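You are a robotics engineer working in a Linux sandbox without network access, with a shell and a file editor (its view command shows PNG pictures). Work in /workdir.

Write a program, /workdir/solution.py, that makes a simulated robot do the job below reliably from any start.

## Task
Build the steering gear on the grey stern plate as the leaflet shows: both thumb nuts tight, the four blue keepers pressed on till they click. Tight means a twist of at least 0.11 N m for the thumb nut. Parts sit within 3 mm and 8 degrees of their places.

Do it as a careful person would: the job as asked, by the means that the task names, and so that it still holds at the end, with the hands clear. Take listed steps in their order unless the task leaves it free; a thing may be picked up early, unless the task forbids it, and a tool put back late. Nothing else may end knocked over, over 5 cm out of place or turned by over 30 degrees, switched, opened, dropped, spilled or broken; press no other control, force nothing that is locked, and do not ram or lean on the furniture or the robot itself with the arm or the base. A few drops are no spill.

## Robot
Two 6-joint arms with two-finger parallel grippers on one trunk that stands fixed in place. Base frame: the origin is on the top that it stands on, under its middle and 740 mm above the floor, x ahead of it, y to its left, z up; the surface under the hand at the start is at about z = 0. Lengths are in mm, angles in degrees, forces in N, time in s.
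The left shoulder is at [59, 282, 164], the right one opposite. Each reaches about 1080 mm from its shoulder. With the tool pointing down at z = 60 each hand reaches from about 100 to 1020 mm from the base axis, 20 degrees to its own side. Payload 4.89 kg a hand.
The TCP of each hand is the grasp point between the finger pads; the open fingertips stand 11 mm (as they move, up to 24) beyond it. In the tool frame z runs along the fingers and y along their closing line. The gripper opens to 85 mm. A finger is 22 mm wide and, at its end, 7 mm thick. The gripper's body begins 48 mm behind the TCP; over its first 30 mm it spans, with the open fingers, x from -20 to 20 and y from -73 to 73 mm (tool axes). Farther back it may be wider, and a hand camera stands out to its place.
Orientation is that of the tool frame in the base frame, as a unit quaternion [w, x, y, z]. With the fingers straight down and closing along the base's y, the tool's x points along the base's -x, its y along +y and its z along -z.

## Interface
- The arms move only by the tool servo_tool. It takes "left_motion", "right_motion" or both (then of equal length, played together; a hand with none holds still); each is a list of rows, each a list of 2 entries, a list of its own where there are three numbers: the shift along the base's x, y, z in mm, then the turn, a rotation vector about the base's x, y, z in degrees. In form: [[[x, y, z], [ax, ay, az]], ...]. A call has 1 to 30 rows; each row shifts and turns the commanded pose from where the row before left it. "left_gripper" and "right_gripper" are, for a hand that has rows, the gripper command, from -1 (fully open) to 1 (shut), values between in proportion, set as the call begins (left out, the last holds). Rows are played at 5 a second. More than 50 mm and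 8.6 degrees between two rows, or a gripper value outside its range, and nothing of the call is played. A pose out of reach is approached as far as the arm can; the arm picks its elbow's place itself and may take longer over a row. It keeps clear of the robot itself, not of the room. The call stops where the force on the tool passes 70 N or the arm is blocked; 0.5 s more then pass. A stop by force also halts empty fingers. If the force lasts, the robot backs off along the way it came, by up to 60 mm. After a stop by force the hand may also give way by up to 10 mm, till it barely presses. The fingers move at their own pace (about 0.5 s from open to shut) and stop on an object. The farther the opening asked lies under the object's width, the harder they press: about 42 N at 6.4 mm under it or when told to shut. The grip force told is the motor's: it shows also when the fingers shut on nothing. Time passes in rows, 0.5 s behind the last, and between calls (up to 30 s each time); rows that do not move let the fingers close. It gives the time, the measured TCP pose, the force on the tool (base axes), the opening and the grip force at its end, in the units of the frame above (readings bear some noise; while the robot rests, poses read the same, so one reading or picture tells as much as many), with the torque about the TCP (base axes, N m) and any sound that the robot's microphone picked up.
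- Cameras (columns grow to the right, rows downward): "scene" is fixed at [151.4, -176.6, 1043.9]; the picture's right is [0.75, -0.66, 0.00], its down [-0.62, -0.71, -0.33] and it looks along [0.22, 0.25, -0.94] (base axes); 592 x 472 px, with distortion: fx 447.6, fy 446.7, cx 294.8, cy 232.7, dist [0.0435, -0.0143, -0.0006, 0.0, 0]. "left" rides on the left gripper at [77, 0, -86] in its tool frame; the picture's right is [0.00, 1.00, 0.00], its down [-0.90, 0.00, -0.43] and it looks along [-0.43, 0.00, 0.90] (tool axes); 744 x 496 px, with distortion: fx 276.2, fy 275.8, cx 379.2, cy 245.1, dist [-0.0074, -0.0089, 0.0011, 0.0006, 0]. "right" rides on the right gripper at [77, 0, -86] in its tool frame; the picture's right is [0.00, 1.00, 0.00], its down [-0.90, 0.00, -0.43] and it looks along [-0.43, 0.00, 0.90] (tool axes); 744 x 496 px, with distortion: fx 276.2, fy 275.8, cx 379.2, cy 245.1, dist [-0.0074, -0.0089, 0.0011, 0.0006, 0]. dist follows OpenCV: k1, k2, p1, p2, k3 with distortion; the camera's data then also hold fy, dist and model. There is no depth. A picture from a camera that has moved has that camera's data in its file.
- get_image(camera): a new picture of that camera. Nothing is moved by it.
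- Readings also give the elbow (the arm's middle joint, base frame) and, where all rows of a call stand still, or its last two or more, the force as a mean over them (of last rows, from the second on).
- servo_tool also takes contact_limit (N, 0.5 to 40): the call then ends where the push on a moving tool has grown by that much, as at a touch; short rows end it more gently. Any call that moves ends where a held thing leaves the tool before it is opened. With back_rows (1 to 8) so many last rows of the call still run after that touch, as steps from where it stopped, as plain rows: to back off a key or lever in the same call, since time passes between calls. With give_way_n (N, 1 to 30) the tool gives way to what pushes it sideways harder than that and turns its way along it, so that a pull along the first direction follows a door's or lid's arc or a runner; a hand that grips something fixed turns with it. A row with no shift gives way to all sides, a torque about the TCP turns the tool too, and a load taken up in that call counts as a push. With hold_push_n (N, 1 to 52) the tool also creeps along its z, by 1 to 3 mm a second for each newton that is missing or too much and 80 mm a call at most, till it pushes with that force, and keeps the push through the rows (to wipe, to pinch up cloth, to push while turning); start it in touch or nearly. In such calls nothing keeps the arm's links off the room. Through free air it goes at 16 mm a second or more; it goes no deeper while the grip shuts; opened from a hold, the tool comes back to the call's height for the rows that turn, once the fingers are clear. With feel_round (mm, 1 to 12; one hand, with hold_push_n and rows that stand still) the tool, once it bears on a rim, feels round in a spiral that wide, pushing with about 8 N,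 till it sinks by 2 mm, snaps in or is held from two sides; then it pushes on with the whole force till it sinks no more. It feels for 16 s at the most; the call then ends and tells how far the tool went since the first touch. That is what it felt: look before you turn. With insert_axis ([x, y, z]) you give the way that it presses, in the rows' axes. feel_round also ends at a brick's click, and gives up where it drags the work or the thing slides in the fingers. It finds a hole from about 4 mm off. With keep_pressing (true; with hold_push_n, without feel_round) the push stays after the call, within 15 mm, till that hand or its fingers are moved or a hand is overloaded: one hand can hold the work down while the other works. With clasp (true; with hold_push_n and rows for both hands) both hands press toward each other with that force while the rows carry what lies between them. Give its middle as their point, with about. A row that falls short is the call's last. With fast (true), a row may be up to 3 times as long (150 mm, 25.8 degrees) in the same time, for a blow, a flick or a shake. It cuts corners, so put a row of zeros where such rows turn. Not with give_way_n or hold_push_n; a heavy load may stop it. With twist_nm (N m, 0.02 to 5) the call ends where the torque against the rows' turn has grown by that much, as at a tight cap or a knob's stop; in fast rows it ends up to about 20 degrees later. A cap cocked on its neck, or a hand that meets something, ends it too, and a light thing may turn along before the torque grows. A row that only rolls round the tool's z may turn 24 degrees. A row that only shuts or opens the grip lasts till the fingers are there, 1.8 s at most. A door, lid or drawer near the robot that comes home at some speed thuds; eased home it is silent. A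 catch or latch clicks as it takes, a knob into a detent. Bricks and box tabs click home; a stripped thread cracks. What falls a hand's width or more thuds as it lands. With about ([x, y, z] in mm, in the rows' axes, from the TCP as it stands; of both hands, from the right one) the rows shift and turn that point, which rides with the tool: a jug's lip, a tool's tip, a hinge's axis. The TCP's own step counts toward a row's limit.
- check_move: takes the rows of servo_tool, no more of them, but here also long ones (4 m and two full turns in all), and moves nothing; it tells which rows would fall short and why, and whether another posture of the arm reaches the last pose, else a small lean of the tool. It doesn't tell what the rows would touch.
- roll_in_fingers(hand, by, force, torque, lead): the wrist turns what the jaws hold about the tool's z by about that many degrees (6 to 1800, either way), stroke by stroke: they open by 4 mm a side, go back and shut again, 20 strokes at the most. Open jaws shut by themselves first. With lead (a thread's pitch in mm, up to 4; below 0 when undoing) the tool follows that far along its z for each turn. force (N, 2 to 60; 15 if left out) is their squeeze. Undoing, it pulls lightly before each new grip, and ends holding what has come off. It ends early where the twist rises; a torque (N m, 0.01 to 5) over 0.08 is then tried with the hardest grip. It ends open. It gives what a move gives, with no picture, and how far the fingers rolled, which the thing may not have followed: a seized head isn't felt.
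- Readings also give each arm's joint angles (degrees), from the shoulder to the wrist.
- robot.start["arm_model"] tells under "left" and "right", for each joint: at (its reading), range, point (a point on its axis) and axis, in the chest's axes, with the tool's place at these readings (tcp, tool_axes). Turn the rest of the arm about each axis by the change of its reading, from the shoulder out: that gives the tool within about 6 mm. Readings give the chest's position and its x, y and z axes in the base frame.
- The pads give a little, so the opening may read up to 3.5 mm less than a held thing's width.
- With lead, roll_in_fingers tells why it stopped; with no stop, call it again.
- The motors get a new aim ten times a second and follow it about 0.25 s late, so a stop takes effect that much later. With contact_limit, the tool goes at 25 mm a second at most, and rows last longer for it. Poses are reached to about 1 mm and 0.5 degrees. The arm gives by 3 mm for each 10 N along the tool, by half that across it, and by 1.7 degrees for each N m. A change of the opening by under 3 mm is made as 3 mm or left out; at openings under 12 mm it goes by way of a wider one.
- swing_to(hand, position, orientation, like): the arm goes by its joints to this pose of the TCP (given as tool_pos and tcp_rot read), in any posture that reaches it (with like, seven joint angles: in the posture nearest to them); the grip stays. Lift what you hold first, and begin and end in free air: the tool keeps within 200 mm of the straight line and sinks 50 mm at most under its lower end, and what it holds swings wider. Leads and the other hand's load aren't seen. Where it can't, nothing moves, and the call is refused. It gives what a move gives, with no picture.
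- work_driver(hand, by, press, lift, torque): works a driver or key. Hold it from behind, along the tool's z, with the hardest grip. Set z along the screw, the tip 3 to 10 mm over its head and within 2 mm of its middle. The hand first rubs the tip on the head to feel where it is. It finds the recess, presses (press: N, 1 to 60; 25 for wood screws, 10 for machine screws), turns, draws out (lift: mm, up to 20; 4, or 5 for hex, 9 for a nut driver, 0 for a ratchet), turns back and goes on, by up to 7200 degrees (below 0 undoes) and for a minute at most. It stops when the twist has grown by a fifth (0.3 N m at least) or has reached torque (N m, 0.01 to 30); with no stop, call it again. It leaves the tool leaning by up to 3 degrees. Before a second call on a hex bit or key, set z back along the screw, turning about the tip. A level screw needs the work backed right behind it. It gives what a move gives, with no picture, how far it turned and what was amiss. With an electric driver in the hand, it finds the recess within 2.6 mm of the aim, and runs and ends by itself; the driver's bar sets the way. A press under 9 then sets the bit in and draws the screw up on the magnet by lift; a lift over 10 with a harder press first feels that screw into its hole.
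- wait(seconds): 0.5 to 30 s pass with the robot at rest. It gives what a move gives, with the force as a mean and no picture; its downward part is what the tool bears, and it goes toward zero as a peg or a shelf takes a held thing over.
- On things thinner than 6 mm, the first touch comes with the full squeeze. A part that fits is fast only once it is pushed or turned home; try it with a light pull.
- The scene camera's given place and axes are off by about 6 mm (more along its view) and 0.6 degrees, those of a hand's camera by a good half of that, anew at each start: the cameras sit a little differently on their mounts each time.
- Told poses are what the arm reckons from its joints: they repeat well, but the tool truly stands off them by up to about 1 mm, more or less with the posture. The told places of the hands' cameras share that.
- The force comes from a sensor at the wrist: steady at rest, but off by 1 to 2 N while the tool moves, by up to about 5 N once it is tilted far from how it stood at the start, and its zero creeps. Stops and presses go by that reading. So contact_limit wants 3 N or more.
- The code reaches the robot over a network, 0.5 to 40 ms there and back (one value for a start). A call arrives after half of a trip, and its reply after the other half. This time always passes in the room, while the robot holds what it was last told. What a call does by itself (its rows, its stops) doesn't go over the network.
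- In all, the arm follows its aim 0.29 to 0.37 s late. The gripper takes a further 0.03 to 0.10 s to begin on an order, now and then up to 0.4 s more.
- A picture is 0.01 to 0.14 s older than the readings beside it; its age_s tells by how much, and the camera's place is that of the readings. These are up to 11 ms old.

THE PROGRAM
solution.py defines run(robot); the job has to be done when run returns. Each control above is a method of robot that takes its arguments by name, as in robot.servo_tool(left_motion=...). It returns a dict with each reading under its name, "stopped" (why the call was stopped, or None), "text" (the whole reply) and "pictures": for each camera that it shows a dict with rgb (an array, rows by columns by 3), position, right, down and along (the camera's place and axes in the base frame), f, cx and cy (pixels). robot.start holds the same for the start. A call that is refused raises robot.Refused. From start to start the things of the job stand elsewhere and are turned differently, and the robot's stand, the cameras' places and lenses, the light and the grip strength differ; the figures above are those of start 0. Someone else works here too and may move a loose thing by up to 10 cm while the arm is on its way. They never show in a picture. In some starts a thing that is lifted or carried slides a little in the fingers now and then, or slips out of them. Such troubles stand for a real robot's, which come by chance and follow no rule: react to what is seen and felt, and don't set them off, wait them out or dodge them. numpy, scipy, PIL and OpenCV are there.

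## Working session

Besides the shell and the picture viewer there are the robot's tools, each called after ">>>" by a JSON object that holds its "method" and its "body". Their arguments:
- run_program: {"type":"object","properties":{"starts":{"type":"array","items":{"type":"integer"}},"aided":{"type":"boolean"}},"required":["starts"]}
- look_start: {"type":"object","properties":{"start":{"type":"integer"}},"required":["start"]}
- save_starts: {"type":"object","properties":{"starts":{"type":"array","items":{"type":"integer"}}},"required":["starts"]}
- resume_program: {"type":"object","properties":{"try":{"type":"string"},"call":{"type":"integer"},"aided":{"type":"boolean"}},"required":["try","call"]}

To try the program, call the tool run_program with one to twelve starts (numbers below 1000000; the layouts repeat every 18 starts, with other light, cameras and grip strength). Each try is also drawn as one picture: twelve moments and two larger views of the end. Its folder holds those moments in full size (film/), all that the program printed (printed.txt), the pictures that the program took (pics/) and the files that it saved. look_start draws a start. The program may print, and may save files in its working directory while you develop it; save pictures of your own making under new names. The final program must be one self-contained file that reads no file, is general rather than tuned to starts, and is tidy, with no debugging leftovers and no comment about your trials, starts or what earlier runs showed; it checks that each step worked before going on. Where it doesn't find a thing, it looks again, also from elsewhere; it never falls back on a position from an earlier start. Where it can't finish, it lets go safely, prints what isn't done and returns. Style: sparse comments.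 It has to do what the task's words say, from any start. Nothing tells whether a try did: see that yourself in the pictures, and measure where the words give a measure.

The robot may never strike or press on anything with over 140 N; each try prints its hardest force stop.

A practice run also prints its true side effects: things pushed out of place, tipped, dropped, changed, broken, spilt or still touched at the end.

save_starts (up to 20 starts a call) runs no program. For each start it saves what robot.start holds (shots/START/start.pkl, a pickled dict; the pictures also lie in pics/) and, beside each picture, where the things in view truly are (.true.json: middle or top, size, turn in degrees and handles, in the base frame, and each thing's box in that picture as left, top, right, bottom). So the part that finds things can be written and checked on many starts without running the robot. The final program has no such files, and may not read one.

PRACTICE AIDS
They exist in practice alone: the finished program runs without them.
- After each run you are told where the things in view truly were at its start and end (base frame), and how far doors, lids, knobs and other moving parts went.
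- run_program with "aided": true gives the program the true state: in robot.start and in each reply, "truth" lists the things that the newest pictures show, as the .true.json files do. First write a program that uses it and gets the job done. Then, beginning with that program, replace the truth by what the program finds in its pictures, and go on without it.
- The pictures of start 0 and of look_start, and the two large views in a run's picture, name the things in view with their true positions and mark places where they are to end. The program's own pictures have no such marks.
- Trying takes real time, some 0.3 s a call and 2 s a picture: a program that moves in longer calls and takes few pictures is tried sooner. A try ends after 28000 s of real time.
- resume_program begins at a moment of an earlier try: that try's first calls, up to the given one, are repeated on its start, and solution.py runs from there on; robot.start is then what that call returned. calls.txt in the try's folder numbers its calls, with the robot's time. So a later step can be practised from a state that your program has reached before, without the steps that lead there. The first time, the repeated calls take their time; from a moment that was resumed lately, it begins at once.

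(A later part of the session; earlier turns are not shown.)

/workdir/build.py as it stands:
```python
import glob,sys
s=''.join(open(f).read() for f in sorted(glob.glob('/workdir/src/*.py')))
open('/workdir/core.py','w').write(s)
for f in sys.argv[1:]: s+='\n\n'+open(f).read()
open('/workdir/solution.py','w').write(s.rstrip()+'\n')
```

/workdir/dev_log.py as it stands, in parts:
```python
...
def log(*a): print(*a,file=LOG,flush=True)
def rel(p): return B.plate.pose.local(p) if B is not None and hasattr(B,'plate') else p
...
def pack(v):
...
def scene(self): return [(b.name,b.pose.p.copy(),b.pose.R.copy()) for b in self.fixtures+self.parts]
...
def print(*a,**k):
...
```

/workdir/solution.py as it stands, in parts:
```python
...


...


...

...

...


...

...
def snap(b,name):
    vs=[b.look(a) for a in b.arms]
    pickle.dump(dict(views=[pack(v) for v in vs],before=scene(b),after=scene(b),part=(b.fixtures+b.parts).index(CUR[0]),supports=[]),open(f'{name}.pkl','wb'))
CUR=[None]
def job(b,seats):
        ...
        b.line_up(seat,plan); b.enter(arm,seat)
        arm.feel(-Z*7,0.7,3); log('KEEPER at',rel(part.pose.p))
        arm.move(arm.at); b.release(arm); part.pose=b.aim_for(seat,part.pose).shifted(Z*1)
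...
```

View /workdir/v/a.png

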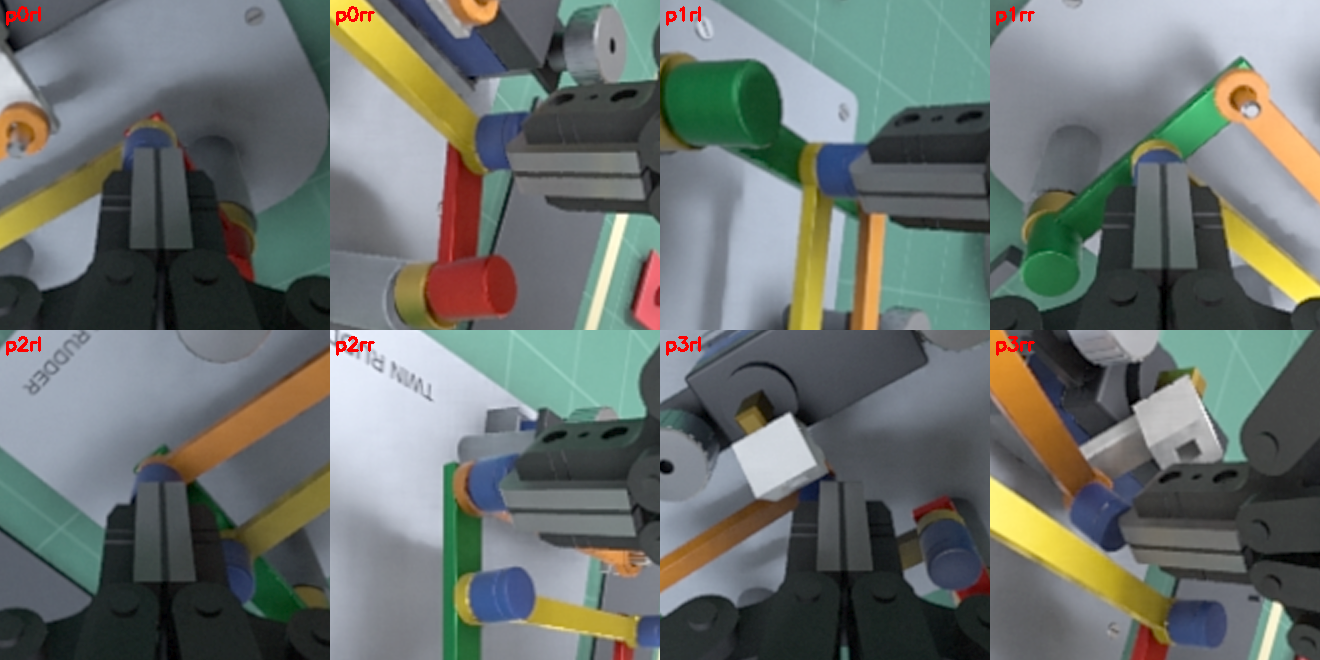

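```bash
cd /workdir
cat > dev3.py <<'EOF'
def snap(b,name,part):
    vs=[b.look(a) for a in b.arms]
    pickle.dump(dict(views=[pack(v) for v in vs],before=scene(b),after=scene(b),part=(b.fixtures+b.parts).index(part),supports=[]),open(f'{name}.pkl','wb'))
STIFFNESS=np.array([6.7,6.7,3.4])
def prod(point,azimuth,lean):
    R = rot(Z, azimuth) @ rot(Y, lean) @ upright(180)
    return Pose(point - R @ (11, 0, tip_reach(0)), R)
def stances(self,points,touched):
    options={}
    for arm,role in itertools.product(self.arms,(0,1)):
        options[arm,role]=[]
        things=self.things(touched[role])
        for azimuth,lean in itertools.product(range(0,360,20),(15,25,35,45)):
            pose=prod(points[role],azimuth,lean)
            cost=self.strain(arm,pose)+lean/300
            if cost<np.inf and min(leeway(body,things,5) for body in gripper_at(pose.shifted(-Z*3*role),0))>2:
                options[arm,role].append((cost,pose,np.delete(arm.balls(arm.joints(pose),0),LINK_BALLS+np.array([0,1,4,5]),0)))
    pairs=[]
    for arm in self.arms:
        for (a,hold,A),(b,press,B) in itertools.product(options[arm,0],options[self.other(arm),1]):
            room=(cdist(A[:,:3],B[:,:3])-A[:,3:]-B[:,3]).min()
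            if room>8: pairs.append((a+b-min(room,25)/100,arm,hold,press,room))
    log('OPTIONS',[len(v) for v in options.values()],len(pairs))
    for cost,arm,hold,press,room in sorted(pairs,key=lambda p:p[0]):
        if gripper_at(hold,0)[0].clearance(gripper_at(press,0)[0])>8:
            log('STANCE',arm.side,round(cost,2),round(room),hold.R[:,2],press.R[:,2]); yield arm,hold,press
def bear(arm,zero,push):
    R=arm.aim.R
    arm.move(arm.aim.shifted(R@((push+arm.force-zero)@R/STIFFNESS)),step=2)
def press(b,seat,k,DOWNF,follow):
    part,sup=seat.part,seat.supports()[0]
    def points():
        away=unit((sup.pose.p-part.pose.p)*(1,1,0))
        return [sup.pose((0,0,sup.shape.high[2] if 0 else (14 if sup.name=='horn' else 18)))+4.5*away,part.pose((0,0,13))],away
    pts,away=points()
    H,hold,prs=next(stances(b,pts,(sup,part))); P=b.other(H)
    for a in b.arms: a.grip(0)
    b.make_way(H,[backed(hold,50),hold],25); b.travel(H,backed(hold,50)); b.travel(P,backed(prs,50),shoo=False)
    b.measure(part,[sup],spreads(1.5,1.5,1,1,1,4),6)
    new,away=points(); hold=hold.shifted(new[0]-pts[0]); prs=prs.shifted(new[1]-pts[1])
    H.glide(backed(hold,12).shifted(Z*3),hold.shifted(Z*3),step=10); P.glide(backed(prs,12).shifted(Z*5),prs.shifted(Z*5),step=10)
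    H.rest(); zh=H.force.copy(); P.rest(); zp=P.force.copy()
    H.feel(-Z*7,0.7,3); log('H touch',H.at.p-hold.p)
    for f in (12,DOWNF,DOWNF): bear(H,zh,-Z*f+away*2); log('H',H.at.p-hold.p,H.force-zh,'snap' in H.text)
    anchor=H.at.p.copy()
    for i in range(18):
        f=P.force-zp
        P.move(P.aim.shifted(-Z*1.3+f*(1,1,0)/8),step=0.8); sn='snap' in P.text
        H.rest()
        if f[2]>0.5 or sn: log('P',k,i,P.at.p-prs.p,P.force-zp,'H',H.at.p-anchor,H.force-zh,sn or 'snap' in H.text)
        if sn or (P.force-zp)[2]>(20,20,20,13)[k]: break
        if follow and (anchor-H.at.p)@away>0.25: H.move(H.aim.shifted(away*min(1.0,1.5*(anchor-H.at.p)@away)))
    snap(b,f'p{k}',part)
    P.move(prs.shifted(Z*5),step=1.5); P.move(backed(prs,50),step=15)
    H.move(hold.shifted(Z*4),step=1.5); H.move(backed(hold,50),step=15)
    b.measure(part,[sup],spreads(1,1,1,1,1,4),4)
def job(b,seats):
    for k,seat in enumerate(seats[10:]):
        plan=b.fetch(seat); arm,part=plan.arm,plan.arm.held
        b.line_up(seat,plan); b.enter(arm,seat)
        arm.feel(-Z*4,0.7,3); log('KEEPER at',rel(part.pose.p))
        arm.move(arm.at); b.release(arm); part.pose=b.aim_for(seat,part.pose).shifted(Z*1)
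        b.measure(part,seat.supports(),spreads(1,1,3,1,1,4),6); seat.part=part; b.fitted.append(part)
    log('PLACED',NCALL[0])
    for k,seat in enumerate(seats[10:]): press(b,seat,k,30,k==2)
def run(robot): resumed(robot,job)
EOF
python3 build.py dev_log.py dev_state.py dev3.py; cat > t10.py <<'EOF'
import pickle,time
import solution as S
from solution import *
st=pickle.load(open('shots/7/start.pkl','rb'))
class R:
    start=st; Refused=Exception
    def wait(s,**k): return st
b=Builder(R()); seats=restore(b)
for seat in seats[10:]:
    part=[p for p in b.parts if p.name=='keeper' and p not in b.fitted][0]; part.pose=seat.pose(b.plate.pose); seat.part=part; b.fitted.append(part)
S.log=print
for seat in seats[10:]:
    part,sup=seat.part,seat.supports()[0]; away=unit((sup.pose.p-part.pose.p)*(1,1,0)); t=time.time()
    next(stances(b,[sup.pose((0,0,14 if sup.name=='horn' else 18))+4.5*away,part.pose((0,0,13))],(sup,part))); print(time.time()-t)
EOF
OMP_NUM_THREADS=1 python3 t10.py
```

```text
OPTIONS [63, 0, 63, 0] 0
PRINT OPTIONS [63, 0, 63, 0] 0
PRINT PRINT OPTIONS [63, 0, 63, 0] 0
PRINT PRINT PRINT OPTIONS [63, 0, 63, 0] 0
PRINT PRINT PRINT PRINT OPTIONS [63, 0, 63, 0] 0
PRINT PRINT PRINT PRINT PRINT OPTIONS [63, 0, 63, 0] 0
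PRINT PRINT PRINT PRINT PRINT PRINT OPTIONS [63, 0, 63, 0] 0
PRINT PRINT PRINT PRINT PRINT PRINT PRINT OPTIONS [63, 0, 63, 0] 0
PRINT PRINT PRINT PRINT PRINT PRINT PRINT PRINT OPTIONS [63, 0, 63, 0] 0
PRINT PRINT PRINT PRINT PRINT PRINT PRINT PRINT PRINT OPTIONS [63, 0, 63, 0] 0
PRINT PRINT PRINT PRINT PRINT PRINT PRINT PRINT PRINT PRINT OPTIONS [63, 0, 63, 0] 0
PRINT PRINT PRINT PRINT PRINT PRINT PRINT PRINT PRINT PRINT PRINT OPTIONS [63, 0, 63, 0] 0
PRINT PRINT PRINT PRINT PRINT PRINT PRINT PRINT PRINT PRINT PRINT PRINT OPTIONS [63, 0, 63, 0] 0
PRINT PRINT PRINT PRINT PRINT PRINT PRINT PRINT PRINT PRINT PRINT PRINT PRINT OPTIONS [63, 0, 63, 0] 0
PRINT PRINT PRINT PRINT PRINT PRINT PRINT PRINT PRINT PRINT PRINT PRINT PRINT PRINT OPTIONS [63, 0, 63, 0] 0
PRINT PRINT PRINT PRINT PRINT PRINT PRINT PRINT PRINT PRINT PRINT PRINT PRINT PRINT PRINT OPTIONS [63, 0, 63, 0] 0
PRINT PRINT PRINT PRINT PRINT PRINT PRINT PRINT PRINT PRINT PRINT PRINT PRINT PRINT PRINT PRINT OPTIONS [63, 0, 63, 0] 0
PRINT PRINT PRINT PRINT PRINT PRINT PRINT PRINT PRINT PRINT PRINT PRINT PRINT PRINT PRINT PRINT PRINT OPTIONS [63, 0, 63, 0] 0
PRINT PRINT PRINT PRINT PRINT PRINT PRINT PRINT PRINT PRINT PRINT PRINT PRINT PRINT PRINT PRINT PRINT PRINT OPTIONS [63, 0, 63, 0] 0
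PRINT PRINT PRINT PRINT PRINT PRINT PRINT PRINT PRINT PRINT PRINT PRINT PRINT PRINT PRINT PRINT PRINT PRINT PRINT OPTIONS [63, 0, 63, 0] 0
PRINT PRINT PRINT PRINT PRINT PRINT PRINT PRINT PRINT PRINT PRINT PRINT PRINT PRINT PRINT PRINT PRINT PRINT PRINT PRINT OPTIONS [63, 0, 63, 0] 0
PRINT PRINT PRINT PRINT PRINT PRINT PRINT PRINT PRINT PRINT PRINT PRINT PRINT PRINT PRINT PRINT PRINT PRINT PRINT PRINT PRINT OPTIONS [63, 0, 63, 0] 0
PRINT PRINT PRINT PRINT PRINT PRINT PRINT PRINT PRINT PRINT PRINT PRINT PRINT PRINT PRINT PRINT PRINT PRINT PRINT PRINT PRINT PRINT OPTIONS [63, 0, 63, 0] 0
PRINT PRINT PRINT PRINT PRINT PRINT PRINT PRINT PRINT PRINT PRINT PRINT PRINT PRINT PRINT PRINT PRINT PRINT PRINT PRINT PRINT PRINT PRINT OPTIONS [63, 0, 63, 0] 0
PRINT PRINT PRINT PRINT PRINT PRINT PRINT PRINT PRINT PRINT PRINT PRINT PRINT PRINT PRINT PRINT PRINT PRINT PRINT PRINT PRINT PRINT PRINT PRINT OPTIONS [63, 0, 63, 0] 0
PRINT PRINT PRINT PRINT PRINT PRINT PRINT PRINT PRINT PRINT PRINT PRINT PRINT PRINT PRINT PRINT PRINT PRINT PRINT PRINT PRINT PRINT PRINT PRINT PRINT OPTIONS [63, 0, 63, 0] 0
PRINT PRINT PRINT PRINT PRINT PRINT PRINT PRINT PRINT PRINT PRINT PRINT PRINT PRINT PRINT PRINT PRINT PRINT PRINT PRINT PRINT PRINT PRINT PRINT PRINT PRINT OPTIONS [63, 0, 63, 0] 0
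PRINT PRINT PRINT PRINT PRINT PRINT PRINT PRINT PRINT PRINT PRINT PRINT PRINT PRINT PRINT PRINT PRINT PRINT PRINT PRINT PRINT PRINT PRINT PRINT PRINT PRINT PRINT OPTIONS [63, 0, 63, 0] 0
PRINT PRINT PRINT PRINT PRINT PRINT PRINT PRINT PRINT PRINT PRINT PRINT PRINT PRINT PRINT PRINT PRINT PRINT PRINT PRINT PRINT PRINT PRINT PRINT PRINT PRINT PRINT PRINT OPTIONS [63, 0, 63, 0] 0
PRINT PRINT PRINT PRINT PRINT PRINT PRINT PRINT PRINT PRINT PRINT PRINT PRINT PRINT PRINT PRINT PRINT PRINT PRINT PRINT PRINT PRINT PRINT PRINT PRINT PRINT PRINT PRINT PRINT OPTIONS [63, 0, 63, 0] 0
PRINT PRINT PRINT PRINT PRINT PRINT PRINT PRINT PRINT PRINT PRINT PRINT PRINT PRINT PRINT PRINT PRINT PRINT PRINT PRINT PRINT PRINT PRINT PRINT PRINT PRINT PRINT PRINT PRINT PRINT OPTIONS [63, 0, 63, 0] 0
PRINT PRINT PRINT PRINT PRINT PRINT PRINT PRINT PRINT PRINT PRINT PRINT PRINT PRINT PRINT PRINT PRINT PRINT PRINT PRINT PRINT PRINT PRINT PRINT PRINT PRINT PRINT PRINT PRINT PRINT PRINT OPTIONS [63, 0, 63, 0] 0
PRINT PRINT PRINT PRINT PRINT PRINT PRINT PRINT PRINT PRINT PRINT PRINT PRINT PRINT PRINT PRINT PRINT PRINT PRINT PRINT PRINT PRINT PRINT PRINT PRINT PRINT PRINT PRINT PRINT PRINT PRINT PRINT OPTIONS [63, 0, 63, 0] 0
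PRINT PRINT PRINT PRINT PRINT PRINT PRINT PRINT PRINT PRINT PRINT PRINT PRINT PRINT PRINT PRINT PRINT PRINT PRINT PRINT PRINT PRINT PRINT PRINT PRINT PRINT PRINT PRINT PRINT PRINT PRINT PRINT PRINT OPTIONS [63, 0, 63, 0] 0
PRINT PRINT PRINT PRINT PRINT PRINT PRINT PRINT PRINT PRINT PRINT PRINT PRINT PRINT PRINT PRINT PRINT PRINT PRINT PRINT PRINT PRINT PRINT PRINT PRINT PRINT PRINT PRINT PRINT PRINT PRINT PRINT PRINT PRINT OPTIONS [63, 0, 63, 0] 0
PRINT PRINT PRINT PRINT PRINT PRINT PRINT PRINT PRINT PRINT PRINT PRINT PRINT PRINT PRINT PRINT PRINT PRINT PRINT PRINT PRINT PRINT PRINT PRINT PRINT PRINT PRINT PRINT PRINT PRINT PRINT PRINT PRINT PRINT PRINT OPTIONS [63, 0, 63, 0] 0
PRINT PRINT PRINT PRINT PRINT PRINT PRINT PRINT PRINT PRINT PRINT PRINT PRINT PRINT PRINT PRINT PRINT PRINT PRINT PRINT PRINT PRINT PRINT PRINT PRINT PRINT PRINT PRINT PRINT PRINT PRINT PRINT PRINT PRINT PRINT PRINT OPTIONS [63, 0, 63, 0] 0
PRINT PRINT PRINT PRINT PRINT PRINT PRINT PRINT PRINT PRINT PRINT PRINT PRINT PRINT PRINT PRINT PRINT PRINT PRINT PRINT PRINT PRINT PRINT PRINT PRINT PRINT PRINT PRINT PRINT PRINT PRINT PRINT PRINT PRINT PRINT PRINT PRINT OPTIONS [63, 0, 63, 0] 0
PRINT PRINT PRINT PRINT PRINT PRINT PRINT PRINT PRINT PRINT PRINT PRINT PRINT PRINT PRINT PRINT PRINT PRINT PRINT PRINT PRINT PRINT PRINT PRINT PRINT PRINT PRINT PRINT PRINT PRINT PRINT PRINT PRINT PRINT PRINT PRINT PRINT PRINT OPTIONS [63, 0, 63, 0] 0
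PRINT PRINT PRINT PRINT PRINT PRINT PRINT PRINT PRINT PRINT PRINT PRINT PRINT PRINT PRINT PRINT PRINT PRINT PRINT PRINT PRINT PRINT PRINT PRINT PRINT PRINT PRINT PRINT PRINT PRINT PRINT PRINT PRINT PRINT PRINT PRINT PRINT PRINT PRINT OPTIONS [63, 0, 63, 0] 0
PRINT PRINT PRINT PRINT PRINT PRINT PRINT PRINT PRINT PRINT PRINT PRINT PRINT PRINT PRINT PRINT PRINT PRINT PRINT PRINT PRINT PRINT PRINT PRINT PRINT PRINT PRINT PRINT PRINT PRINT PRINT PRINT PRINT PRINT PRINT PRINT PRINT PRINT PRINT PRINT OPTIONS [63, 0, 63, 0] 0
PRINT PRINT PRINT PRINT PRINT PRINT PRINT PRINT PRINT PRINT PRINT PRINT PRINT PRINT PRINT PRINT PRINT PRINT PRINT PRINT PRINT PRINT PRINT PRINT PRINT PRINT PRINT PRINT PRINT PRINT PRINT PRINT PRINT PRINT PRINT PRINT PRINT PRINT PRINT PRINT PRINT OPTIONS [63, 0, 63, 0] 0
PRINT PRINT PRINT PRINT PRINT PRINT PRINT PRINT PRINT PRINT PRINT PRINT PRINT PRINT PRINT PRINT PRINT PRINT PRINT PRINT PRINT PRINT PRINT PRINT PRINT PRINT PRINT PRINT PRINT PRINT PRINT PRINT PRINT PRINT PRINT PRINT PRINT PRINT PRINT PRINT PRINT PRINT OPTIONS [63, 0, 63, 0] 0
PRINT PRINT PRINT PRINT PRINT PRINT PRINT PRINT PRINT PRINT PRINT PRINT PRINT PRINT PRINT PRINT PRINT PRINT PRINT PRINT PRINT PRINT PRINT PRINT PRINT PRINT PRINT PRINT PRINT PRINT PRINT PRINT PRINT PRINT PRINT PRINT PRINT PRINT PRINT PRINT PRINT PRINT PRINT OPTIONS [63, 0, 63, 0] 0
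PRINT PRINT PRINT PRINT PRINT PRINT PRINT PRINT PRINT PRINT PRINT PRINT PRINT PRINT PRINT PRINT PRINT PRINT PRINT PRINT PRINT PRINT PRINT PRINT PRINT PRINT PRINT PRINT PRINT PRINT PRINT PRINT PRINT PRINT PRINT PRINT PRINT PRINT PRINT PRINT PRINT PRINT PRINT PRINT OPTIONS [63, 0, 63, 0] 0
PRINT PRINT PRINT PRINT PRINT PRINT PRINT PRINT PRINT PRINT PRINT PRINT PRINT PRINT PRINT PRINT PRINT PRINT PRINT PRINT PRINT PRINT PRINT PRINT PRINT PRINT PRINT PRINT PRINT PRINT PRINT PRINT PRINT PRINT PRINT PRINT PRINT PRINT PRINT PRINT PRINT PRINT PRINT PRINT PRINT OPTIONS [63, 0, 63, 0] 0
PRINT PRINT PRINT PRINT PRINT PRINT PRINT PRINT PRINT PRINT PRINT PRINT PRINT PRINT PRINT PRINT PRINT PRINT PRINT PRINT PRINT PRINT PRINT PRINT PRINT PRINT PRINT PRINT PRINT PRINT PRINT PRINT PRINT PRINT PRINT PRINT PRINT PRINT PRINT PRINT PRINT PRINT PRINT PRINT PRINT PRINT OPTIONS [63, 0, 63, 0] 0
PRINT PRINT PRINT PRINT PRINT PRINT PRINT PRINT PRINT PRINT PRINT PRINT PRINT PRINT PRINT PRINT PRINT PRINT PRINT PRINT PRINT PRINT PRINT PRINT PRINT PRINT PRINT PRINT PRINT PRINT PRINT PRINT PRINT PRINT PRINT PRINT PRINT PRINT PRINT PRINT PRINT PRINT PRINT PRINT PRINT PRINT PRINT OPTIONS [63, 0, 63, 0] 0
PRINT PRINT PRINT PRINT PRINT PRINT PRINT PRINT PRINT PRINT PRINT PRINT PRINT PRINT PRINT PRINT PRINT PRINT PRINT PRINT PRINT PRINT PRINT PRINT PRINT PRINT PRINT PRINT PRINT PRINT PRINT PRINT PRINT PRINT PRINT PRINT PRINT PRINT PRINT PRINT PRINT PRINT PRINT PRINT PRINT PRINT PRINT PRINT OPTIONS [63, 0, 63, 0] 0
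PRINT PRINT PRINT PRINT PRINT PRINT PRINT PRINT PRINT PRINT PRINT PRINT PRINT PRINT PRINT PRINT PRINT PRINT PRINT PRINT PRINT PRINT PRINT PRINT PRINT PRINT PRINT PRINT PRINT PRINT PRINT PRINT PRINT PRINT PRINT PRINT PRINT PRINT PRINT PRINT PRINT PRINT PRINT PRINT PRINT PRINT PRINT PRINT PRINT OPTIONS [63, 0, 63, 0] 0
PRINT PRINT PRINT PRINT PRINT PRINT PRINT PRINT PRINT PRINT PRINT PRINT PRINT PRINT PRINT PRINT PRINT PRINT PRINT PRINT PRINT PRINT PRINT PRINT PRINT PRINT PRINT PRINT PRINT PRINT PRINT PRINT PRINT PRINT PRINT PRINT PRINT PRINT PRINT PRINT PRINT PRINT PRINT PRINT PRINT PRINT PRINT PRINT PRINT PRINT OPTIONS [63, 0, 63, 0] 0
PRINT PRINT PRINT PRINT PRINT PRINT PRINT PRINT PRINT PRINT PRINT PRINT PRINT PRINT PRINT PRINT PRINT PRINT PRINT PRINT PRINT PRINT PRINT PRINT PRINT PRINT PRINT PRINT PRINT PRINT PRINT PRINT PRINT PRINT PRINT PRINT PRINT PRINT PRINT PRINT PRINT PRINT PRINT PRINT PRINT PRINT PRINT PRINT PRINT PRINT PRINT OPTIONS [63, 0, 63, 0] 0
PRINT PRINT PRINT PRINT PRINT PRINT PRINT PRINT PRINT PRINT PRINT PRINT PRINT PRINT PRINT PRINT PRINT PRINT PRINT PRINT PRINT PRINT PRINT PRINT PRINT PRINT PRINT PRINT PRINT PRINT PRINT PRINT PRINT PRINT PRINT PRINT PRINT PRINT PRINT PRINT PRINT PRINT PRINT PRINT PRINT PRINT PRINT PRINT PRINT PRINT PRINT PRINT OPTIONS [63, 0, 63, 0] 0
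PRINT PRINT PRINT PRINT PRINT PRINT PRINT PRINT PRINT PRINT PRINT PRINT PRINT PRINT PRINT PRINT PRINT PRINT PRINT PRINT PRINT PRINT PRINT PRINT PRINT PRINT PRINT PRINT PRINT PRINT PRINT PRINT PRINT PRINT PRINT PRINT PRINT PRINT PRINT PRINT PRINT PRINT PRINT PRINT PRINT PRINT PRINT PRINT PRINT PRINT PRINT PRINT PRINT OPTIONS [63, 0, 63, 0] 0
PRINT PRINT PRINT PRINT PRINT PRINT PRINT PRINT PRINT PRINT PRINT PRINT PRINT PRINT PRINT PRINT PRINT PRINT PRINT PRINT PRINT PRINT PRINT PRINT PRINT PRINT PRINT PRINT PRINT PRINT PRINT PRINT PRINT PRINT PRINT PRINT PRINT PRINT PRINT PRINT PRINT PRINT PRINT PRINT PRINT PRINT PRINT PRINT PRINT PRINT PRINT PRINT PRINT PRINT OPTIONS [63, 0, 63, 0] 0
PRINT PRINT PRINT PRINT PRINT PRINT PRINT PRINT PRINT PRINT PRINT PRINT PRINT PRINT PRINT PRINT PRINT PRINT PRINT PRINT PRINT PRINT PRINT PRINT PRINT PRINT PRINT PRINT PRINT PRINT PRINT PRINT PRINT PRINT PRINT PRINT PRINT PRINT PRINT PRINT PRINT PRINT PRINT PRINT PRINT PRINT PRINT PRINT PRINT PRINT PRINT PRINT PRINT PRINT PRINT OPTIONS [63, 0, 63, 0] 0
PRINT PRINT PRINT PRINT PRINT PRINT PRINT PRINT PRINT PRINT PRINT PRINT PRINT PRINT PRINT PRINT PRINT PRINT PRINT PRINT PRINT PRINT PRINT PRINT PRINT PRINT PRINT PRINT PRINT PRINT PRINT PRINT PRINT PRINT PRINT PRINT PRINT PRINT PRINT PRINT PRINT PRINT PRINT PRINT PRINT PRINT PRINT PRINT PRINT PRINT PRINT PRINT PRINT PRINT PRINT PRINT OPTIONS [63, 0, 63, 0] 0
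PRINT PRINT PRINT PRINT PRINT PRINT PRINT PRINT PRINT PRINT PRINT PRINT PRINT PRINT PRINT PRINT PRINT PRINT PRINT PRINT PRINT PRINT PRINT PRINT PRINT PRINT PRINT PRINT PRINT PRINT PRINT PRINT PRINT PRINT PRINT PRINT PRINT PRINT PRINT PRINT PRINT PRINT PRINT PRINT PRINT PRINT PRINT PRINT PRINT PRINT PRINT PRINT PRINT PRINT PRINT PRINT PRINT OPTIONS [63, 0, 63, 0] 0
PRINT PRINT PRINT PRINT PRINT PRINT PRINT PRINT PRINT PRINT PRINT PRINT PRINT PRINT PRINT PRINT PRINT PRINT PRINT PRINT PRINT PRINT PRINT PRINT PRINT PRINT PRINT PRINT PRINT PRINT PRINT PRINT PRINT PRINT PRINT PRINT PRINT PRINT PRINT PRINT PRINT PRINT PRINT PRINT PRINT PRINT PRINT PRINT PRINT PRINT PRINT PRINT PRINT PRINT PRINT PRINT PRINT PRINT OPTIONS [63, 0, 63, 0] 0
PRINT PRINT PRINT PRINT PRINT PRINT PRINT PRINT PRINT PRINT PRINT PRINT PRINT PRINT PRINT PRINT PRINT PRINT PRINT PRINT PRINT PRINT PRINT PRINT PRINT PRINT PRINT PRINT PRINT PRINT PRINT PRINT PRINT PRINT PRINT PRINT PRINT PRINT PRINT PRINT PRINT PRINT PRINT PRINT PRINT PRINT PRINT PRINT PRINT PRINT PRINT PRINT PRINT PRINT PRINT PRINT PRINT PRINT PRINT OPTIONS [63, 0, 63, 0] 0
PRINT PRINT PRINT PRINT PRINT PRINT PRINT PRINT PRINT PRINT PRINT PRINT PRINT PRINT PRINT PRINT PRINT PRINT PRINT PRINT PRINT PRINT PRINT PRINT PRINT PRINT PRINT PRINT PRINT PRINT PRINT PRINT PRINT PRINT PRINT PRINT PRINT PRINT PRINT PRINT PRINT PRINT PRINT PRINT PRINT PRINT PRINT PRINT PRINT PRINT PRINT PRINT PRINT PRINT PRINT PRINT PRINT PRINT PRINT PRINT OPTIONS [63, 0, 63, 0] 0
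PRINT PRINT PRINT PRINT PRINT PRINT PRINT PRINT PRINT PRINT PRINT PRINT PRINT PRINT PRINT PRINT PRINT PRINT PRINT PRINT PRINT PRINT PRINT PRINT PRINT PRINT PRINT PRINT PRINT PRINT PRINT PRINT PRINT PRINT PRINT PRINT PRINT PRINT PRINT PRINT PRINT PRINT PRINT PRINT PRINT PRINT PRINT PRINT PRINT PRINT PRINT PRINT PRINT PRINT PRINT PRINT PRINT PRINT PRINT PRINT PRINT OPTIONS [63, 0, 63, 0] 0
PRINT PRINT PRINT PRINT PRINT PRINT PRINT PRINT PRINT PRINT PRINT PRINT PRINT PRINT PRINT PRINT PRINT PRINT PRINT PRINT PRINT PRINT PRINT PRINT PRINT PRINT PRINT PRINT PRINT PRINT PRINT PRINT PRINT PRINT PRINT PRINT PRINT PRINT PRINT PRINT PRINT PRINT PRINT PRINT PRINT PRINT PRINT PRINT PRINT PRINT PRINT PRINT PRINT PRINT PRINT PRINT PRINT PRINT PRINT PRINT PRINT PRINT OPTIONS [63, 0, 63, 0] 0
PRINT PRINT PRINT PRINT PRINT PRINT PRINT PRINT PRINT PRINT PRINT PRINT PRINT PRINT PRINT PRINT PRINT PRINT PRINT PRINT PRINT PRINT PRINT PRINT PRINT PRINT PRINT PRINT PRINT PRINT PRINT PRINT PRINT PRINT PRINT PRINT PRINT PRINT PRINT PRINT PRINT PRINT PRINT PRINT PRINT PRINT PRINT PRINT PRINT PRINT PRINT PRINT PRINT PRINT PRINT PRINT PRINT PRINT PRINT PRINT PRINT PRINT PRINT OPTIONS [63, 0, 63, 0] 0
PRINT PRINT PRINT PRINT PRINT PRINT PRINT PRINT PRINT PRINT PRINT PRINT PRINT PRINT PRINT PRINT PRINT PRINT PRINT PRINT PRINT PRINT PRINT PRINT PRINT PRINT PRINT PRINT PRINT PRINT PRINT PRINT PRINT PRINT PRINT PRINT PRINT PRINT PRINT PRINT PRINT PRINT PRINT PRINT PRINT PRINT PRINT PRINT PRINT PRINT PRINT PRINT PRINT PRINT PRINT PRINT PRINT PRINT PRINT PRINT PRINT PRINT PRINT PRINT OPTIONS [63, 0, 63, 0] 0
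PRINT PRINT PRINT PRINT PRINT PRINT PRINT PRINT PRINT PRINT PRINT PRINT PRINT PRINT PRINT PRINT PRINT PRINT PRINT PRINT PRINT PRINT PRINT PRINT PRINT PRINT PRINT PRINT PRINT PRINT PRINT PRINT PRINT PRINT PRINT PRINT PRINT PRINT PRINT PRINT PRINT PRINT PRINT PRINT PRINT PRINT PRINT PRINT PRINT PRINT PRINT PRINT PRINT PRINT PRINT PRINT PRINT PRINT PRINT PRINT PRINT PRINT PRINT PRINT PRINT OPTIONS [63, 0, 63, 0] 0
< truncated lines 67-996 >
...T PRINT PRINT PRINT PRINT PRINT PRINT PRINT PRINT PRINT PRINT PRINT PRINT PRINT PRINT PRINT PRINT PRINT PRINT PRINT PRINT PRINT PRINT PRINT PRINT PRINT PRINT PRINT PRINT PRINT PRINT PRINT PRINT PRINT PRINT PRINT PRINT PRINT PRINT PRINT PRINT PRINT PRINT PRINT PRINT PRINT PRINT PRINT PRINT PRINT PRINT PRINT PRINT PRINT PRINT PRINT PRINT PRINT PRINT PRINT PRINT PRINT PRINT PRINT PRINT PRINT PRINT PRINT PRINT PRINT PRINT PRINT PRINT PRINT PRINT PRINT PRINT PRINT PRINT PRINT PRINT PRINT PRINT PRINT PRINT PRINT PRINT PRINT PRINT PRINT PRINT PRINT PRINT PRINT PRINT PRINT PRINT PRINT PRINT PRINT PRINT PRINT PRINT PRINT PRINT PRINT PRINT PRINT PRINT PRINT PRINT PRINT PRINT PRINT PRINT PRINT PRINT PRINT PRINT PRINT PRINT PRINT PRINT PRINT PRINT PRINT PRINT PRINT PRINT PRINT PRINT PRINT PRINT PRINT PRINT PRINT PRINT PRINT PRINT PRINT PRINT PRINT PRINT PRINT PRINT PRINT PRINT PRINT PRINT PRINT PRINT PRINT PRINT PRINT PRINT PRINT PRINT PRINT PRINT PRINT PRINT PRINT PRINT PRINT PRINT PRINT PRINT PRINT PRINT PRINT PRINT PRINT PRINT PRINT PRINT PRINT PRINT PRINT PRINT PRINT PRINT PRINT PRINT PRINT PRINT PRINT PRINT PRINT PRINT PRINT PRINT PRINT PRINT PRINT PRINT PRINT PRINT PRINT PRINT PRINT PRINT PRINT PRINT PRINT PRINT PRINT PRINT PRINT PRINT PRINT PRINT PRINT PRINT PRINT PRINT PRINT PRINT PRINT PRINT PRINT PRINT PRINT PRINT PRINT PRINT PRINT PRINT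 PRINT PRINT PRINT PRINT PRINT PRINT PRINT PRINT PRINT PRINT PRINT PRINT PRINT PRINT PRINT PRINT PRINT PRINT PRINT PRINT PRINT PRINT PRINT PRINT PRINT PRINT PRINT PRINT PRINT PRINT PRINT PRINT PRINT PRINT PRINT PRINT PRINT PRINT PRINT PRINT PRINT PRINT PRINT PRINT PRINT PRINT PRINT PRINT PRINT PRINT PRINT PRINT PRINT PRINT PRINT PRINT PRINT PRINT PRINT PRINT PRINT PRINT PRINT PRINT PRINT PRINT PRINT PRINT PRINT PRINT PRINT PRINT PRINT PRINT PRINT PRINT PRINT PRINT PRINT PRINT PRINT PRINT PRINT PRINT PRINT PRINT PRINT PRINT PRINT PRINT PRINT PRINT PRINT PRINT PRINT PRINT PRINT PRINT PRINT PRINT PRINT PRINT PRINT PRINT PRINT PRINT PRINT PRINT PRINT PRINT PRINT PRINT PRINT PRINT PRINT PRINT PRINT PRINT PRINT PRINT PRINT PRINT PRINT PRINT PRINT PRINT PRINT PRINT PRINT PRINT PRINT PRINT PRINT PRINT PRINT PRINT PRINT PRINT PRINT PRINT PRINT PRINT PRINT PRINT PRINT PRINT PRINT PRINT PRINT PRINT PRINT PRINT PRINT PRINT PRINT PRINT PRINT PRINT PRINT PRINT PRINT PRINT PRINT PRINT PRINT PRINT PRINT PRINT PRINT PRINT PRINT PRINT PRINT PRINT PRINT PRINT PRINT PRINT PRINT PRINT PRINT PRINT PRINT OPTIONS [63, 0, 63, 0] 0
PRINT PRINT PRINT PRINT PRINT PRINT PRINT PRINT PRINT PRINT PRINT PRINT PRINT PRINT PRINT PRINT PRINT PRINT PRINT PRINT PRINT PRINT PRINT PRINT PRINT PRINT PRINT PRINT PRINT PRINT PRINT PRINT PRINT PRINT PRINT PRINT PRINT PRINT PRINT PRINT PRINT PRINT PRINT PRINT PRINT PRINT PRINT PRINT PRINT PRINT PRINT PRINT PRINT PRINT PRINT PRINT PRINT PRINT PRINT PRINT PRINT PRINT PRINT PRINT PRINT PRINT PRINT PRINT PRINT PRINT PRINT PRINT PRINT PRINT PRINT PRINT PRINT PRINT PRINT PRINT PRINT PRINT PRINT PRINT PRINT PRINT PRINT PRINT PRINT PRINT PRINT PRINT PRINT PRINT PRINT PRINT PRINT PRINT PRINT PRINT PRINT PRINT PRINT PRINT PRINT PRINT PRINT PRINT PRINT PRINT PRINT PRINT PRINT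 PRINT PRINT PRINT PRINT PRINT PRINT PRINT PRINT PRINT PRINT PRINT PRINT PRINT PRINT PRINT PRINT PRINT PRINT PRINT PRINT PRINT PRINT PRINT PRINT PRINT PRINT PRINT PRINT PRINT PRINT PRINT PRINT PRINT PRINT PRINT PRINT PRINT PRINT PRINT PRINT PRINT PRINT PRINT PRINT PRINT PRINT PRINT PRINT PRINT PRINT PRINT PRINT PRINT PRINT PRINT PRINT PRINT PRINT PRINT PRINT PRINT PRINT PRINT PRINT PRINT PRINT PRINT PRINT PRINT PRINT PRINT PRINT PRINT PRINT PRINT PRINT PRINT PRINT PRINT PRINT PRINT PRINT PRINT PRINT PRINT PRINT PRINT PRINT PRINT PRINT PRINT PRINT PRINT PRINT PRINT PRINT PRINT PRINT PRINT PRINT PRINT PRINT PRINT PRINT PRINT PRINT PRINT PRINT PRINT PRINT PRINT PRINT PRINT PRINT PRINT PRINT PRINT PRINT PRINT PRINT PRINT PRINT PRINT PRINT PRINT PRINT PRINT PRINT PRINT PRINT PRINT PRINT PRINT PRINT PRINT PRINT PRINT PRINT PRINT PRINT PRINT PRINT PRINT PRINT PRINT PRINT PRINT PRINT PRINT PRINT PRINT PRINT PRINT PRINT PRINT PRINT PRINT PRINT PRINT PRINT PRINT PRINT PRINT PRINT PRINT PRINT PRINT PRINT PRINT PRINT PRINT PRINT PRINT PRINT PRINT PRINT PRINT PRINT PRINT PRINT PRINT PRINT PRINT PRINT PRINT PRINT PRINT PRINT PRINT PRINT PRINT PRINT PRINT PRINT PRINT PRINT PRINT PRINT PRINT PRINT PRINT PRINT PRINT PRINT PRINT PRINT PRINT PRINT PRINT PRINT PRINT PRINT PRINT PRINT PRINT PRINT PRINT PRINT PRINT PRINT PRINT PRINT PRINT PRINT PRINT PRINT PRINT PRINT PRINT PRINT PRINT PRINT PRINT PRINT PRINT PRINT PRINT PRINT PRINT PRINT PRINT PRINT PRINT PRINT PRINT PRINT PRINT PRINT PRINT PRINT PRINT PRINT PRINT PRINT PRINT PRINT PRINT PRINT PRINT PRINT PRINT PRINT PRINT PRINT PRINT PRINT PRINT PRINT PRINT PRINT PRINT PRINT PRINT PRINT PRINT PRINT PRINT PRINT PRINT PRINT PRINT PRINT PRINT PRINT PRINT PRINT PRINT PRINT PRINT PRINT PRINT PRINT PRINT PRINT PRINT PRINT PRINT PRINT PRINT PRINT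 PRINT PRINT PRINT PRINT PRINT PRINT PRINT PRINT PRINT PRINT PRINT PRINT PRINT PRINT PRINT PRINT PRINT PRINT PRINT PRINT PRINT PRINT PRINT PRINT PRINT PRINT PRINT PRINT PRINT PRINT PRINT PRINT PRINT PRINT PRINT PRINT PRINT PRINT PRINT PRINT PRINT PRINT PRINT PRINT PRINT PRINT PRINT PRINT PRINT PRINT PRINT PRINT PRINT PRINT PRINT PRINT PRINT PRINT PRINT PRINT PRINT PRINT PRINT PRINT PRINT PRINT PRINT PRINT PRINT PRINT PRINT PRINT PRINT PRINT PRINT PRINT PRINT PRINT PRINT PRINT PRINT PRINT PRINT PRINT PRINT PRINT PRINT PRINT PRINT PRINT PRINT PRINT PRINT PRINT PRINT PRINT PRINT PRINT PRINT PRINT PRINT PRINT PRINT PRINT PRINT PRINT PRINT PRINT PRINT PRINT PRINT PRINT PRINT PRINT PRINT PRINT PRINT PRINT PRINT PRINT PRINT PRINT PRINT PRINT PRINT PRINT PRINT PRINT PRINT PRINT PRINT PRINT PRINT PRINT PRINT PRINT PRINT PRINT PRINT PRINT PRINT PRINT PRINT PRINT PRINT PRINT PRINT PRINT PRINT PRINT PRINT PRINT PRINT PRINT PRINT PRINT PRINT PRINT PRINT PRINT PRINT PRINT PRINT PRINT PRINT PRINT PRINT PRINT PRINT PRINT PRINT PRINT PRINT PRINT PRINT PRINT PRINT PRINT PRINT PRINT PRINT PRINT PRINT PRINT PRINT PRINT PRINT PRINT PRINT PRINT PRINT PRINT PRINT PRINT PRINT PRINT PRINT PRINT PRINT PRINT PRINT PRINT PRINT PRINT PRINT PRINT PRINT PRINT PRINT PRINT PRINT PRINT PRINT PRINT PRINT PRINT PRINT PRINT PRINT PRINT PRINT PRINT PRINT PRINT PRINT PRINT PRINT PRINT PRINT PRINT PRINT PRINT PRINT PRINT PRINT PRINT PRINT PRINT PRINT PRINT PRINT PRINT PRINT PRINT PRINT PRINT PRINT PRINT PRINT PRINT PRINT PRINT PRINT PRINT PRINT PRINT PRINT PRINT PRINT PRINT PRINT PRINT PRINT PRINT PRINT PRINT PRINT PRINT PRINT PRINT PRINT PRINT PRINT PRINT PRINT PRINT PRINT PRINT PRINT PRINT PRINT PRINT PRINT PRINT PRINT PRINT PRINT PRINT PRINT PRINT PRINT PRINT PRINT PRINT PRINT PRINT PRINT PRINT PRINT PRINT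 PRINT PRINT PRINT PRINT PRINT PRINT PRINT PRINT PRINT PRINT PRINT PRINT PRINT PRINT PRINT PRINT PRINT PRINT PRINT PRINT PRINT PRINT PRINT PRINT PRINT PRINT PRINT PRINT PRINT PRINT PRINT PRINT PRINT PRINT PRINT PRINT PRINT PRINT PRINT PRINT PRINT PRINT PRINT PRINT PRINT PRINT PRINT PRINT PRINT PRINT PRINT PRINT PRINT PRINT PRINT PRINT PRINT PRINT PRINT PRINT PRINT PRINT PRINT PRINT PRINT PRINT PRINT PRINT PRINT PRINT PRINT PRINT PRINT PRINT PRINT PRINT PRINT PRINT PRINT PRINT PRINT PRINT PRINT PRINT PRINT PRINT PRINT PRINT PRINT PRINT PRINT PRINT PRINT PRINT PRINT PRINT PRINT PRINT PRINT PRINT PRINT PRINT PRINT PRINT PRINT PRINT PRINT PRINT PRINT PRINT PRINT PRINT PRINT PRINT PRINT PRINT PRINT PRINT PRINT PRINT PRINT PRINT PRINT PRINT PRINT PRINT PRINT PRINT PRINT PRINT PRINT PRINT PRINT PRINT PRINT PRINT PRINT PRINT PRINT PRINT PRINT PRINT PRINT PRINT PRINT PRINT PRINT PRINT PRINT PRINT PRINT PRINT PRINT PRINT PRINT PRINT PRINT PRINT PRINT PRINT PRINT PRINT PRINT PRINT PRINT PRINT PRINT PRINT PRINT PRINT PRINT PRINT PRINT PRINT PRINT PRINT PRINT PRINT PRINT PRINT PRINT PRINT PRINT PRINT PRINT PRINT PRINT PRINT PRINT PRINT PRINT PRINT PRINT PRINT PRINT PRINT PRINT PRINT PRINT PRINT PRINT PRINT PRINT PRINT PRINT PRINT PRINT PRINT PRINT PRINT PRINT PRINT PRINT PRINT PRINT PRINT PRINT PRINT PRINT PRINT PRINT PRINT PRINT PRINT PRINT PRINT PRINT PRINT PRINT PRINT PRINT PRINT PRINT PRINT PRINT PRINT PRINT PRINT PRINT PRINT PRINT PRINT PRINT PRINT PRINT PRINT PRINT PRINT PRINT PRINT PRINT PRINT PRINT PRINT PRINT PRINT PRINT PRINT PRINT PRINT PRINT PRINT PRINT PRINT PRINT PRINT PRINT PRINT PRINT PRINT PRINT PRINT PRINT PRINT PRINT PRINT PRINT PRINT PRINT PRINT PRINT PRINT PRINT OPTIONS [63, 0, 63, 0] 0
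PRINT PRINT PRINT PRINT PRINT PRINT PRINT PRINT PRINT PRINT PRINT PRINT PRINT PRINT PRINT PRINT PRINT PRINT PRINT PRINT PRINT PRINT PRINT PRINT PRINT PRINT PRINT PRINT PRINT PRINT PRINT PRINT PRINT PRINT PRINT PRINT PRINT PRINT PRINT PRINT PRINT PRINT PRINT PRINT PRINT PRINT PRINT PRINT PRINT PRINT PRINT PRINT PRINT PRINT PRINT PRINT PRINT PRINT PRINT PRINT PRINT PRINT PRINT PRINT PRINT PRINT PRINT PRINT PRINT PRINT PRINT PRINT PRINT PRINT PRINT PRINT PRINT PRINT PRINT PRINT PRINT PRINT PRINT PRINT PRINT PRINT PRINT PRINT PRINT PRINT PRINT PRINT PRINT PRINT PRINT PRINT PRINT PRINT PRINT PRINT PRINT PRINT PRINT PRINT PRINT PRINT PRINT PRINT PRINT PRINT PRINT PRINT PRINT PRINT PRINT PRINT PRINT PRINT PRINT PRINT PRINT PRINT PRINT PRINT PRINT PRINT PRINT PRINT PRINT PRINT PRINT PRINT PRINT PRINT PRINT PRINT PRINT PRINT PRINT PRINT PRINT PRINT PRINT PRINT PRINT PRINT PRINT PRINT PRINT PRINT PRINT PRINT PRINT PRINT PRINT PRINT PRINT PRINT PRINT PRINT PRINT PRINT PRINT PRINT PRINT PRINT PRINT PRINT PRINT PRINT PRINT PRINT PRINT PRINT PRINT PRINT PRINT PRINT PRINT PRINT PRINT PRINT PRINT PRINT PRINT PRINT PRINT PRINT PRINT PRINT PRINT PRINT PRINT PRINT PRINT PRINT PRINT PRINT PRINT PRINT PRINT PRINT PRINT PRINT PRINT PRINT PRINT PRINT PRINT PRINT PRINT PRINT PRINT PRINT PRINT PRINT PRINT PRINT PRINT PRINT PRINT PRINT PRINT PRINT PRINT PRINT PRINT PRINT PRINT PRINT PRINT PRINT PRINT PRINT PRINT PRINT PRINT PRINT PRINT PRINT PRINT PRINT PRINT PRINT PRINT PRINT PRINT PRINT PRINT PRINT PRINT PRINT PRINT PRINT PRINT PRINT PRINT PRINT PRINT PRINT PRINT PRINT PRINT PRINT PRINT PRINT PRINT PRINT PRINT PRINT PRINT PRINT PRINT PRINT PRINT PRINT PRINT PRINT PRINT PRINT PRINT PRINT PRINT PRINT PRINT PRINT PRINT PRINT PRINT PRINT PRINT PRINT PRINT PRINT PRINT PRINT PRINT PRINT PRINT PRINT PRINT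 PRINT PRINT PRINT PRINT PRINT PRINT PRINT PRINT PRINT PRINT PRINT PRINT PRINT PRINT PRINT PRINT PRINT PRINT PRINT PRINT PRINT PRINT PRINT PRINT PRINT PRINT PRINT PRINT PRINT PRINT PRINT PRINT PRINT PRINT PRINT PRINT PRINT PRINT PRINT PRINT PRINT PRINT PRINT PRINT PRINT PRINT PRINT PRINT PRINT PRINT PRINT PRINT PRINT PRINT PRINT PRINT PRINT PRINT PRINT PRINT PRINT PRINT PRINT PRINT PRINT PRINT PRINT PRINT PRINT PRINT PRINT PRINT PRINT PRINT PRINT PRINT PRINT PRINT PRINT PRINT PRINT PRINT PRINT PRINT PRINT PRINT PRINT PRINT PRINT PRINT PRINT PRINT PRINT PRINT PRINT PRINT PRINT PRINT PRINT PRINT PRINT PRINT PRINT PRINT PRINT PRINT PRINT PRINT PRINT PRINT PRINT PRINT PRINT PRINT PRINT PRINT PRINT PRINT PRINT PRINT PRINT PRINT PRINT PRINT PRINT PRINT PRINT PRINT PRINT PRINT PRINT PRINT PRINT PRINT PRINT PRINT PRINT PRINT PRINT PRINT PRINT PRINT PRINT PRINT PRINT PRINT PRINT PRINT PRINT PRINT PRINT PRINT PRINT PRINT PRINT PRINT PRINT PRINT PRINT PRINT PRINT PRINT PRINT PRINT PRINT PRINT PRINT PRINT PRINT PRINT PRINT PRINT PRINT PRINT PRINT PRINT PRINT PRINT PRINT PRINT PRINT PRINT PRINT PRINT PRINT PRINT PRINT PRINT PRINT PRINT PRINT PRINT PRINT PRINT PRINT PRINT PRINT PRINT PRINT PRINT PRINT PRINT PRINT PRINT PRINT PRINT PRINT PRINT PRINT PRINT PRINT PRINT PRINT PRINT PRINT PRINT PRINT PRINT PRINT PRINT PRINT PRINT PRINT PRINT PRINT PRINT PRINT PRINT PRINT PRINT PRINT PRINT PRINT PRINT PRINT PRINT PRINT PRINT PRINT PRINT PRINT PRINT PRINT PRINT PRINT PRINT PRINT PRINT PRINT PRINT PRINT PRINT PRINT PRINT PRINT PRINT PRINT PRINT PRINT PRINT PRINT PRINT PRINT PRINT PRINT PRINT PRINT PRINT PRINT PRINT PRINT PRINT PRINT PRINT PRINT PRINT PRINT PRINT PRINT PRINT PRINT PRINT PRINT PRINT PRINT PRINT PRINT PRINT PRINT PRINT PRINT PRINT PRINT PRINT PRINT PRINT PRINT PRINT PRINT PRINT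 PRINT PRINT PRINT PRINT PRINT PRINT PRINT PRINT PRINT PRINT PRINT PRINT PRINT PRINT PRINT PRINT PRINT PRINT PRINT PRINT PRINT PRINT PRINT PRINT PRINT PRINT PRINT PRINT PRINT PRINT PRINT PRINT PRINT PRINT PRINT PRINT PRINT PRINT PRINT PRINT PRINT PRINT PRINT PRINT PRINT PRINT PRINT PRINT PRINT PRINT PRINT PRINT PRINT PRINT PRINT PRINT PRINT PRINT PRINT PRINT PRINT PRINT PRINT PRINT PRINT PRINT PRINT PRINT PRINT PRINT PRINT PRINT PRINT PRINT PRINT PRINT PRINT PRINT PRINT PRINT PRINT PRINT PRINT PRINT PRINT PRINT PRINT PRINT PRINT PRINT PRINT PRINT PRINT PRINT PRINT PRINT PRINT PRINT PRINT PRINT PRINT PRINT PRINT PRINT PRINT PRINT PRINT PRINT PRINT PRINT PRINT PRINT PRINT PRINT PRINT PRINT PRINT PRINT PRINT PRINT PRINT PRINT PRINT PRINT PRINT PRINT PRINT PRINT PRINT PRINT PRINT PRINT PRINT PRINT PRINT PRINT PRINT PRINT PRINT PRINT PRINT PRINT PRINT PRINT PRINT PRINT PRINT PRINT PRINT PRINT PRINT PRINT PRINT PRINT PRINT PRINT PRINT PRINT PRINT PRINT PRINT PRINT PRINT PRINT PRINT PRINT PRINT PRINT PRINT PRINT PRINT PRINT PRINT PRINT PRINT PRINT PRINT PRINT PRINT PRINT PRINT PRINT PRINT PRINT PRINT PRINT PRINT PRINT PRINT PRINT PRINT PRINT PRINT PRINT PRINT PRINT PRINT PRINT PRINT PRINT PRINT PRINT PRINT PRINT PRINT PRINT PRINT PRINT PRINT PRINT PRINT PRINT PRINT PRINT PRINT PRINT PRINT PRINT PRINT PRINT PRINT PRINT PRINT PRINT PRINT PRINT PRINT PRINT PRINT PRINT PRINT PRINT PRINT PRINT PRINT PRINT PRINT PRINT PRINT PRINT PRINT PRINT PRINT PRINT PRINT PRINT PRINT PRINT PRINT PRINT PRINT PRINT PRINT PRINT PRINT PRINT PRINT PRINT PRINT PRINT PRINT PRINT PRINT PRINT PRINT PRINT PRINT PRINT PRINT PRINT PRINT PRINT PRINT PRINT PRINT PRINT PRINT PRINT PRINT PRINT PRINT PRINT PRINT PRINT PRINT PRINT PRINT PRINT PRINT PRINT PRINT PRINT PRINT PRINT PRINT PRINT PRINT PRINT PRINT PRINT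 PRINT PRINT PRINT PRINT PRINT PRINT PRINT PRINT PRINT PRINT PRINT PRINT PRINT PRINT PRINT PRINT PRINT PRINT PRINT PRINT PRINT PRINT PRINT PRINT PRINT PRINT PRINT PRINT PRINT PRINT PRINT PRINT PRINT PRINT PRINT PRINT PRINT PRINT PRINT PRINT PRINT PRINT PRINT PRINT PRINT PRINT PRINT PRINT PRINT PRINT PRINT PRINT PRINT PRINT PRINT PRINT PRINT PRINT PRINT PRINT PRINT PRINT PRINT PRINT PRINT PRINT PRINT PRINT PRINT PRINT PRINT PRINT PRINT PRINT PRINT PRINT PRINT PRINT PRINT PRINT PRINT PRINT PRINT PRINT PRINT PRINT PRINT PRINT PRINT PRINT PRINT PRINT PRINT PRINT PRINT PRINT OPTIONS [63, 0, 63, 0] 0Traceback (most recent call last):
  File "/workdir/t10.py", line 14, in <module>
    next(stances(b,[sup.pose((0,0,14 if sup.name=='horn' else 18))+4.5*away,part.pose((0,0,13))],(sup,part))); print(time.time()-t)
    ~~~~^^^^^^^^^^^^^^^^^^^^^^^^^^^^^^^^^^^^^^^^^^^^^^^^^^^^^^^^^^^^^^^^^^^^^^^^^^^^^^^^^^^^^^^^^^^^^^^^^^^^^
  File "/workdir/solution.py", line 2035, in stances
    log('OPTIONS',[len(v) for v in options.values()],len(pairs))
    ~~~^^^^^^^^^^^^^^^^^^^^^^^^^^^^^^^^^^^^^^^^^^^^^^^^^^^^^^^^^
  File "/workdir/solution.py", line 1986, in print
    if 'file' not in k: log('PRINT',*a)
                        ~~~^^^^^^^^^^^^
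  File "/workdir/solution.py", line 1986, in print
    if 'file' not in k: log('PRINT',*a)
                        ~~~^^^^^^^^^^^^
  File "/workdir/solution.py", line 1986, in print
    if 'file' not in k: log('PRINT',*a)
                        ~~~^^^^^^^^^^^^
  [Previous line repeated 995 more times]
RecursionError: maximum recursion depth exceeded
```

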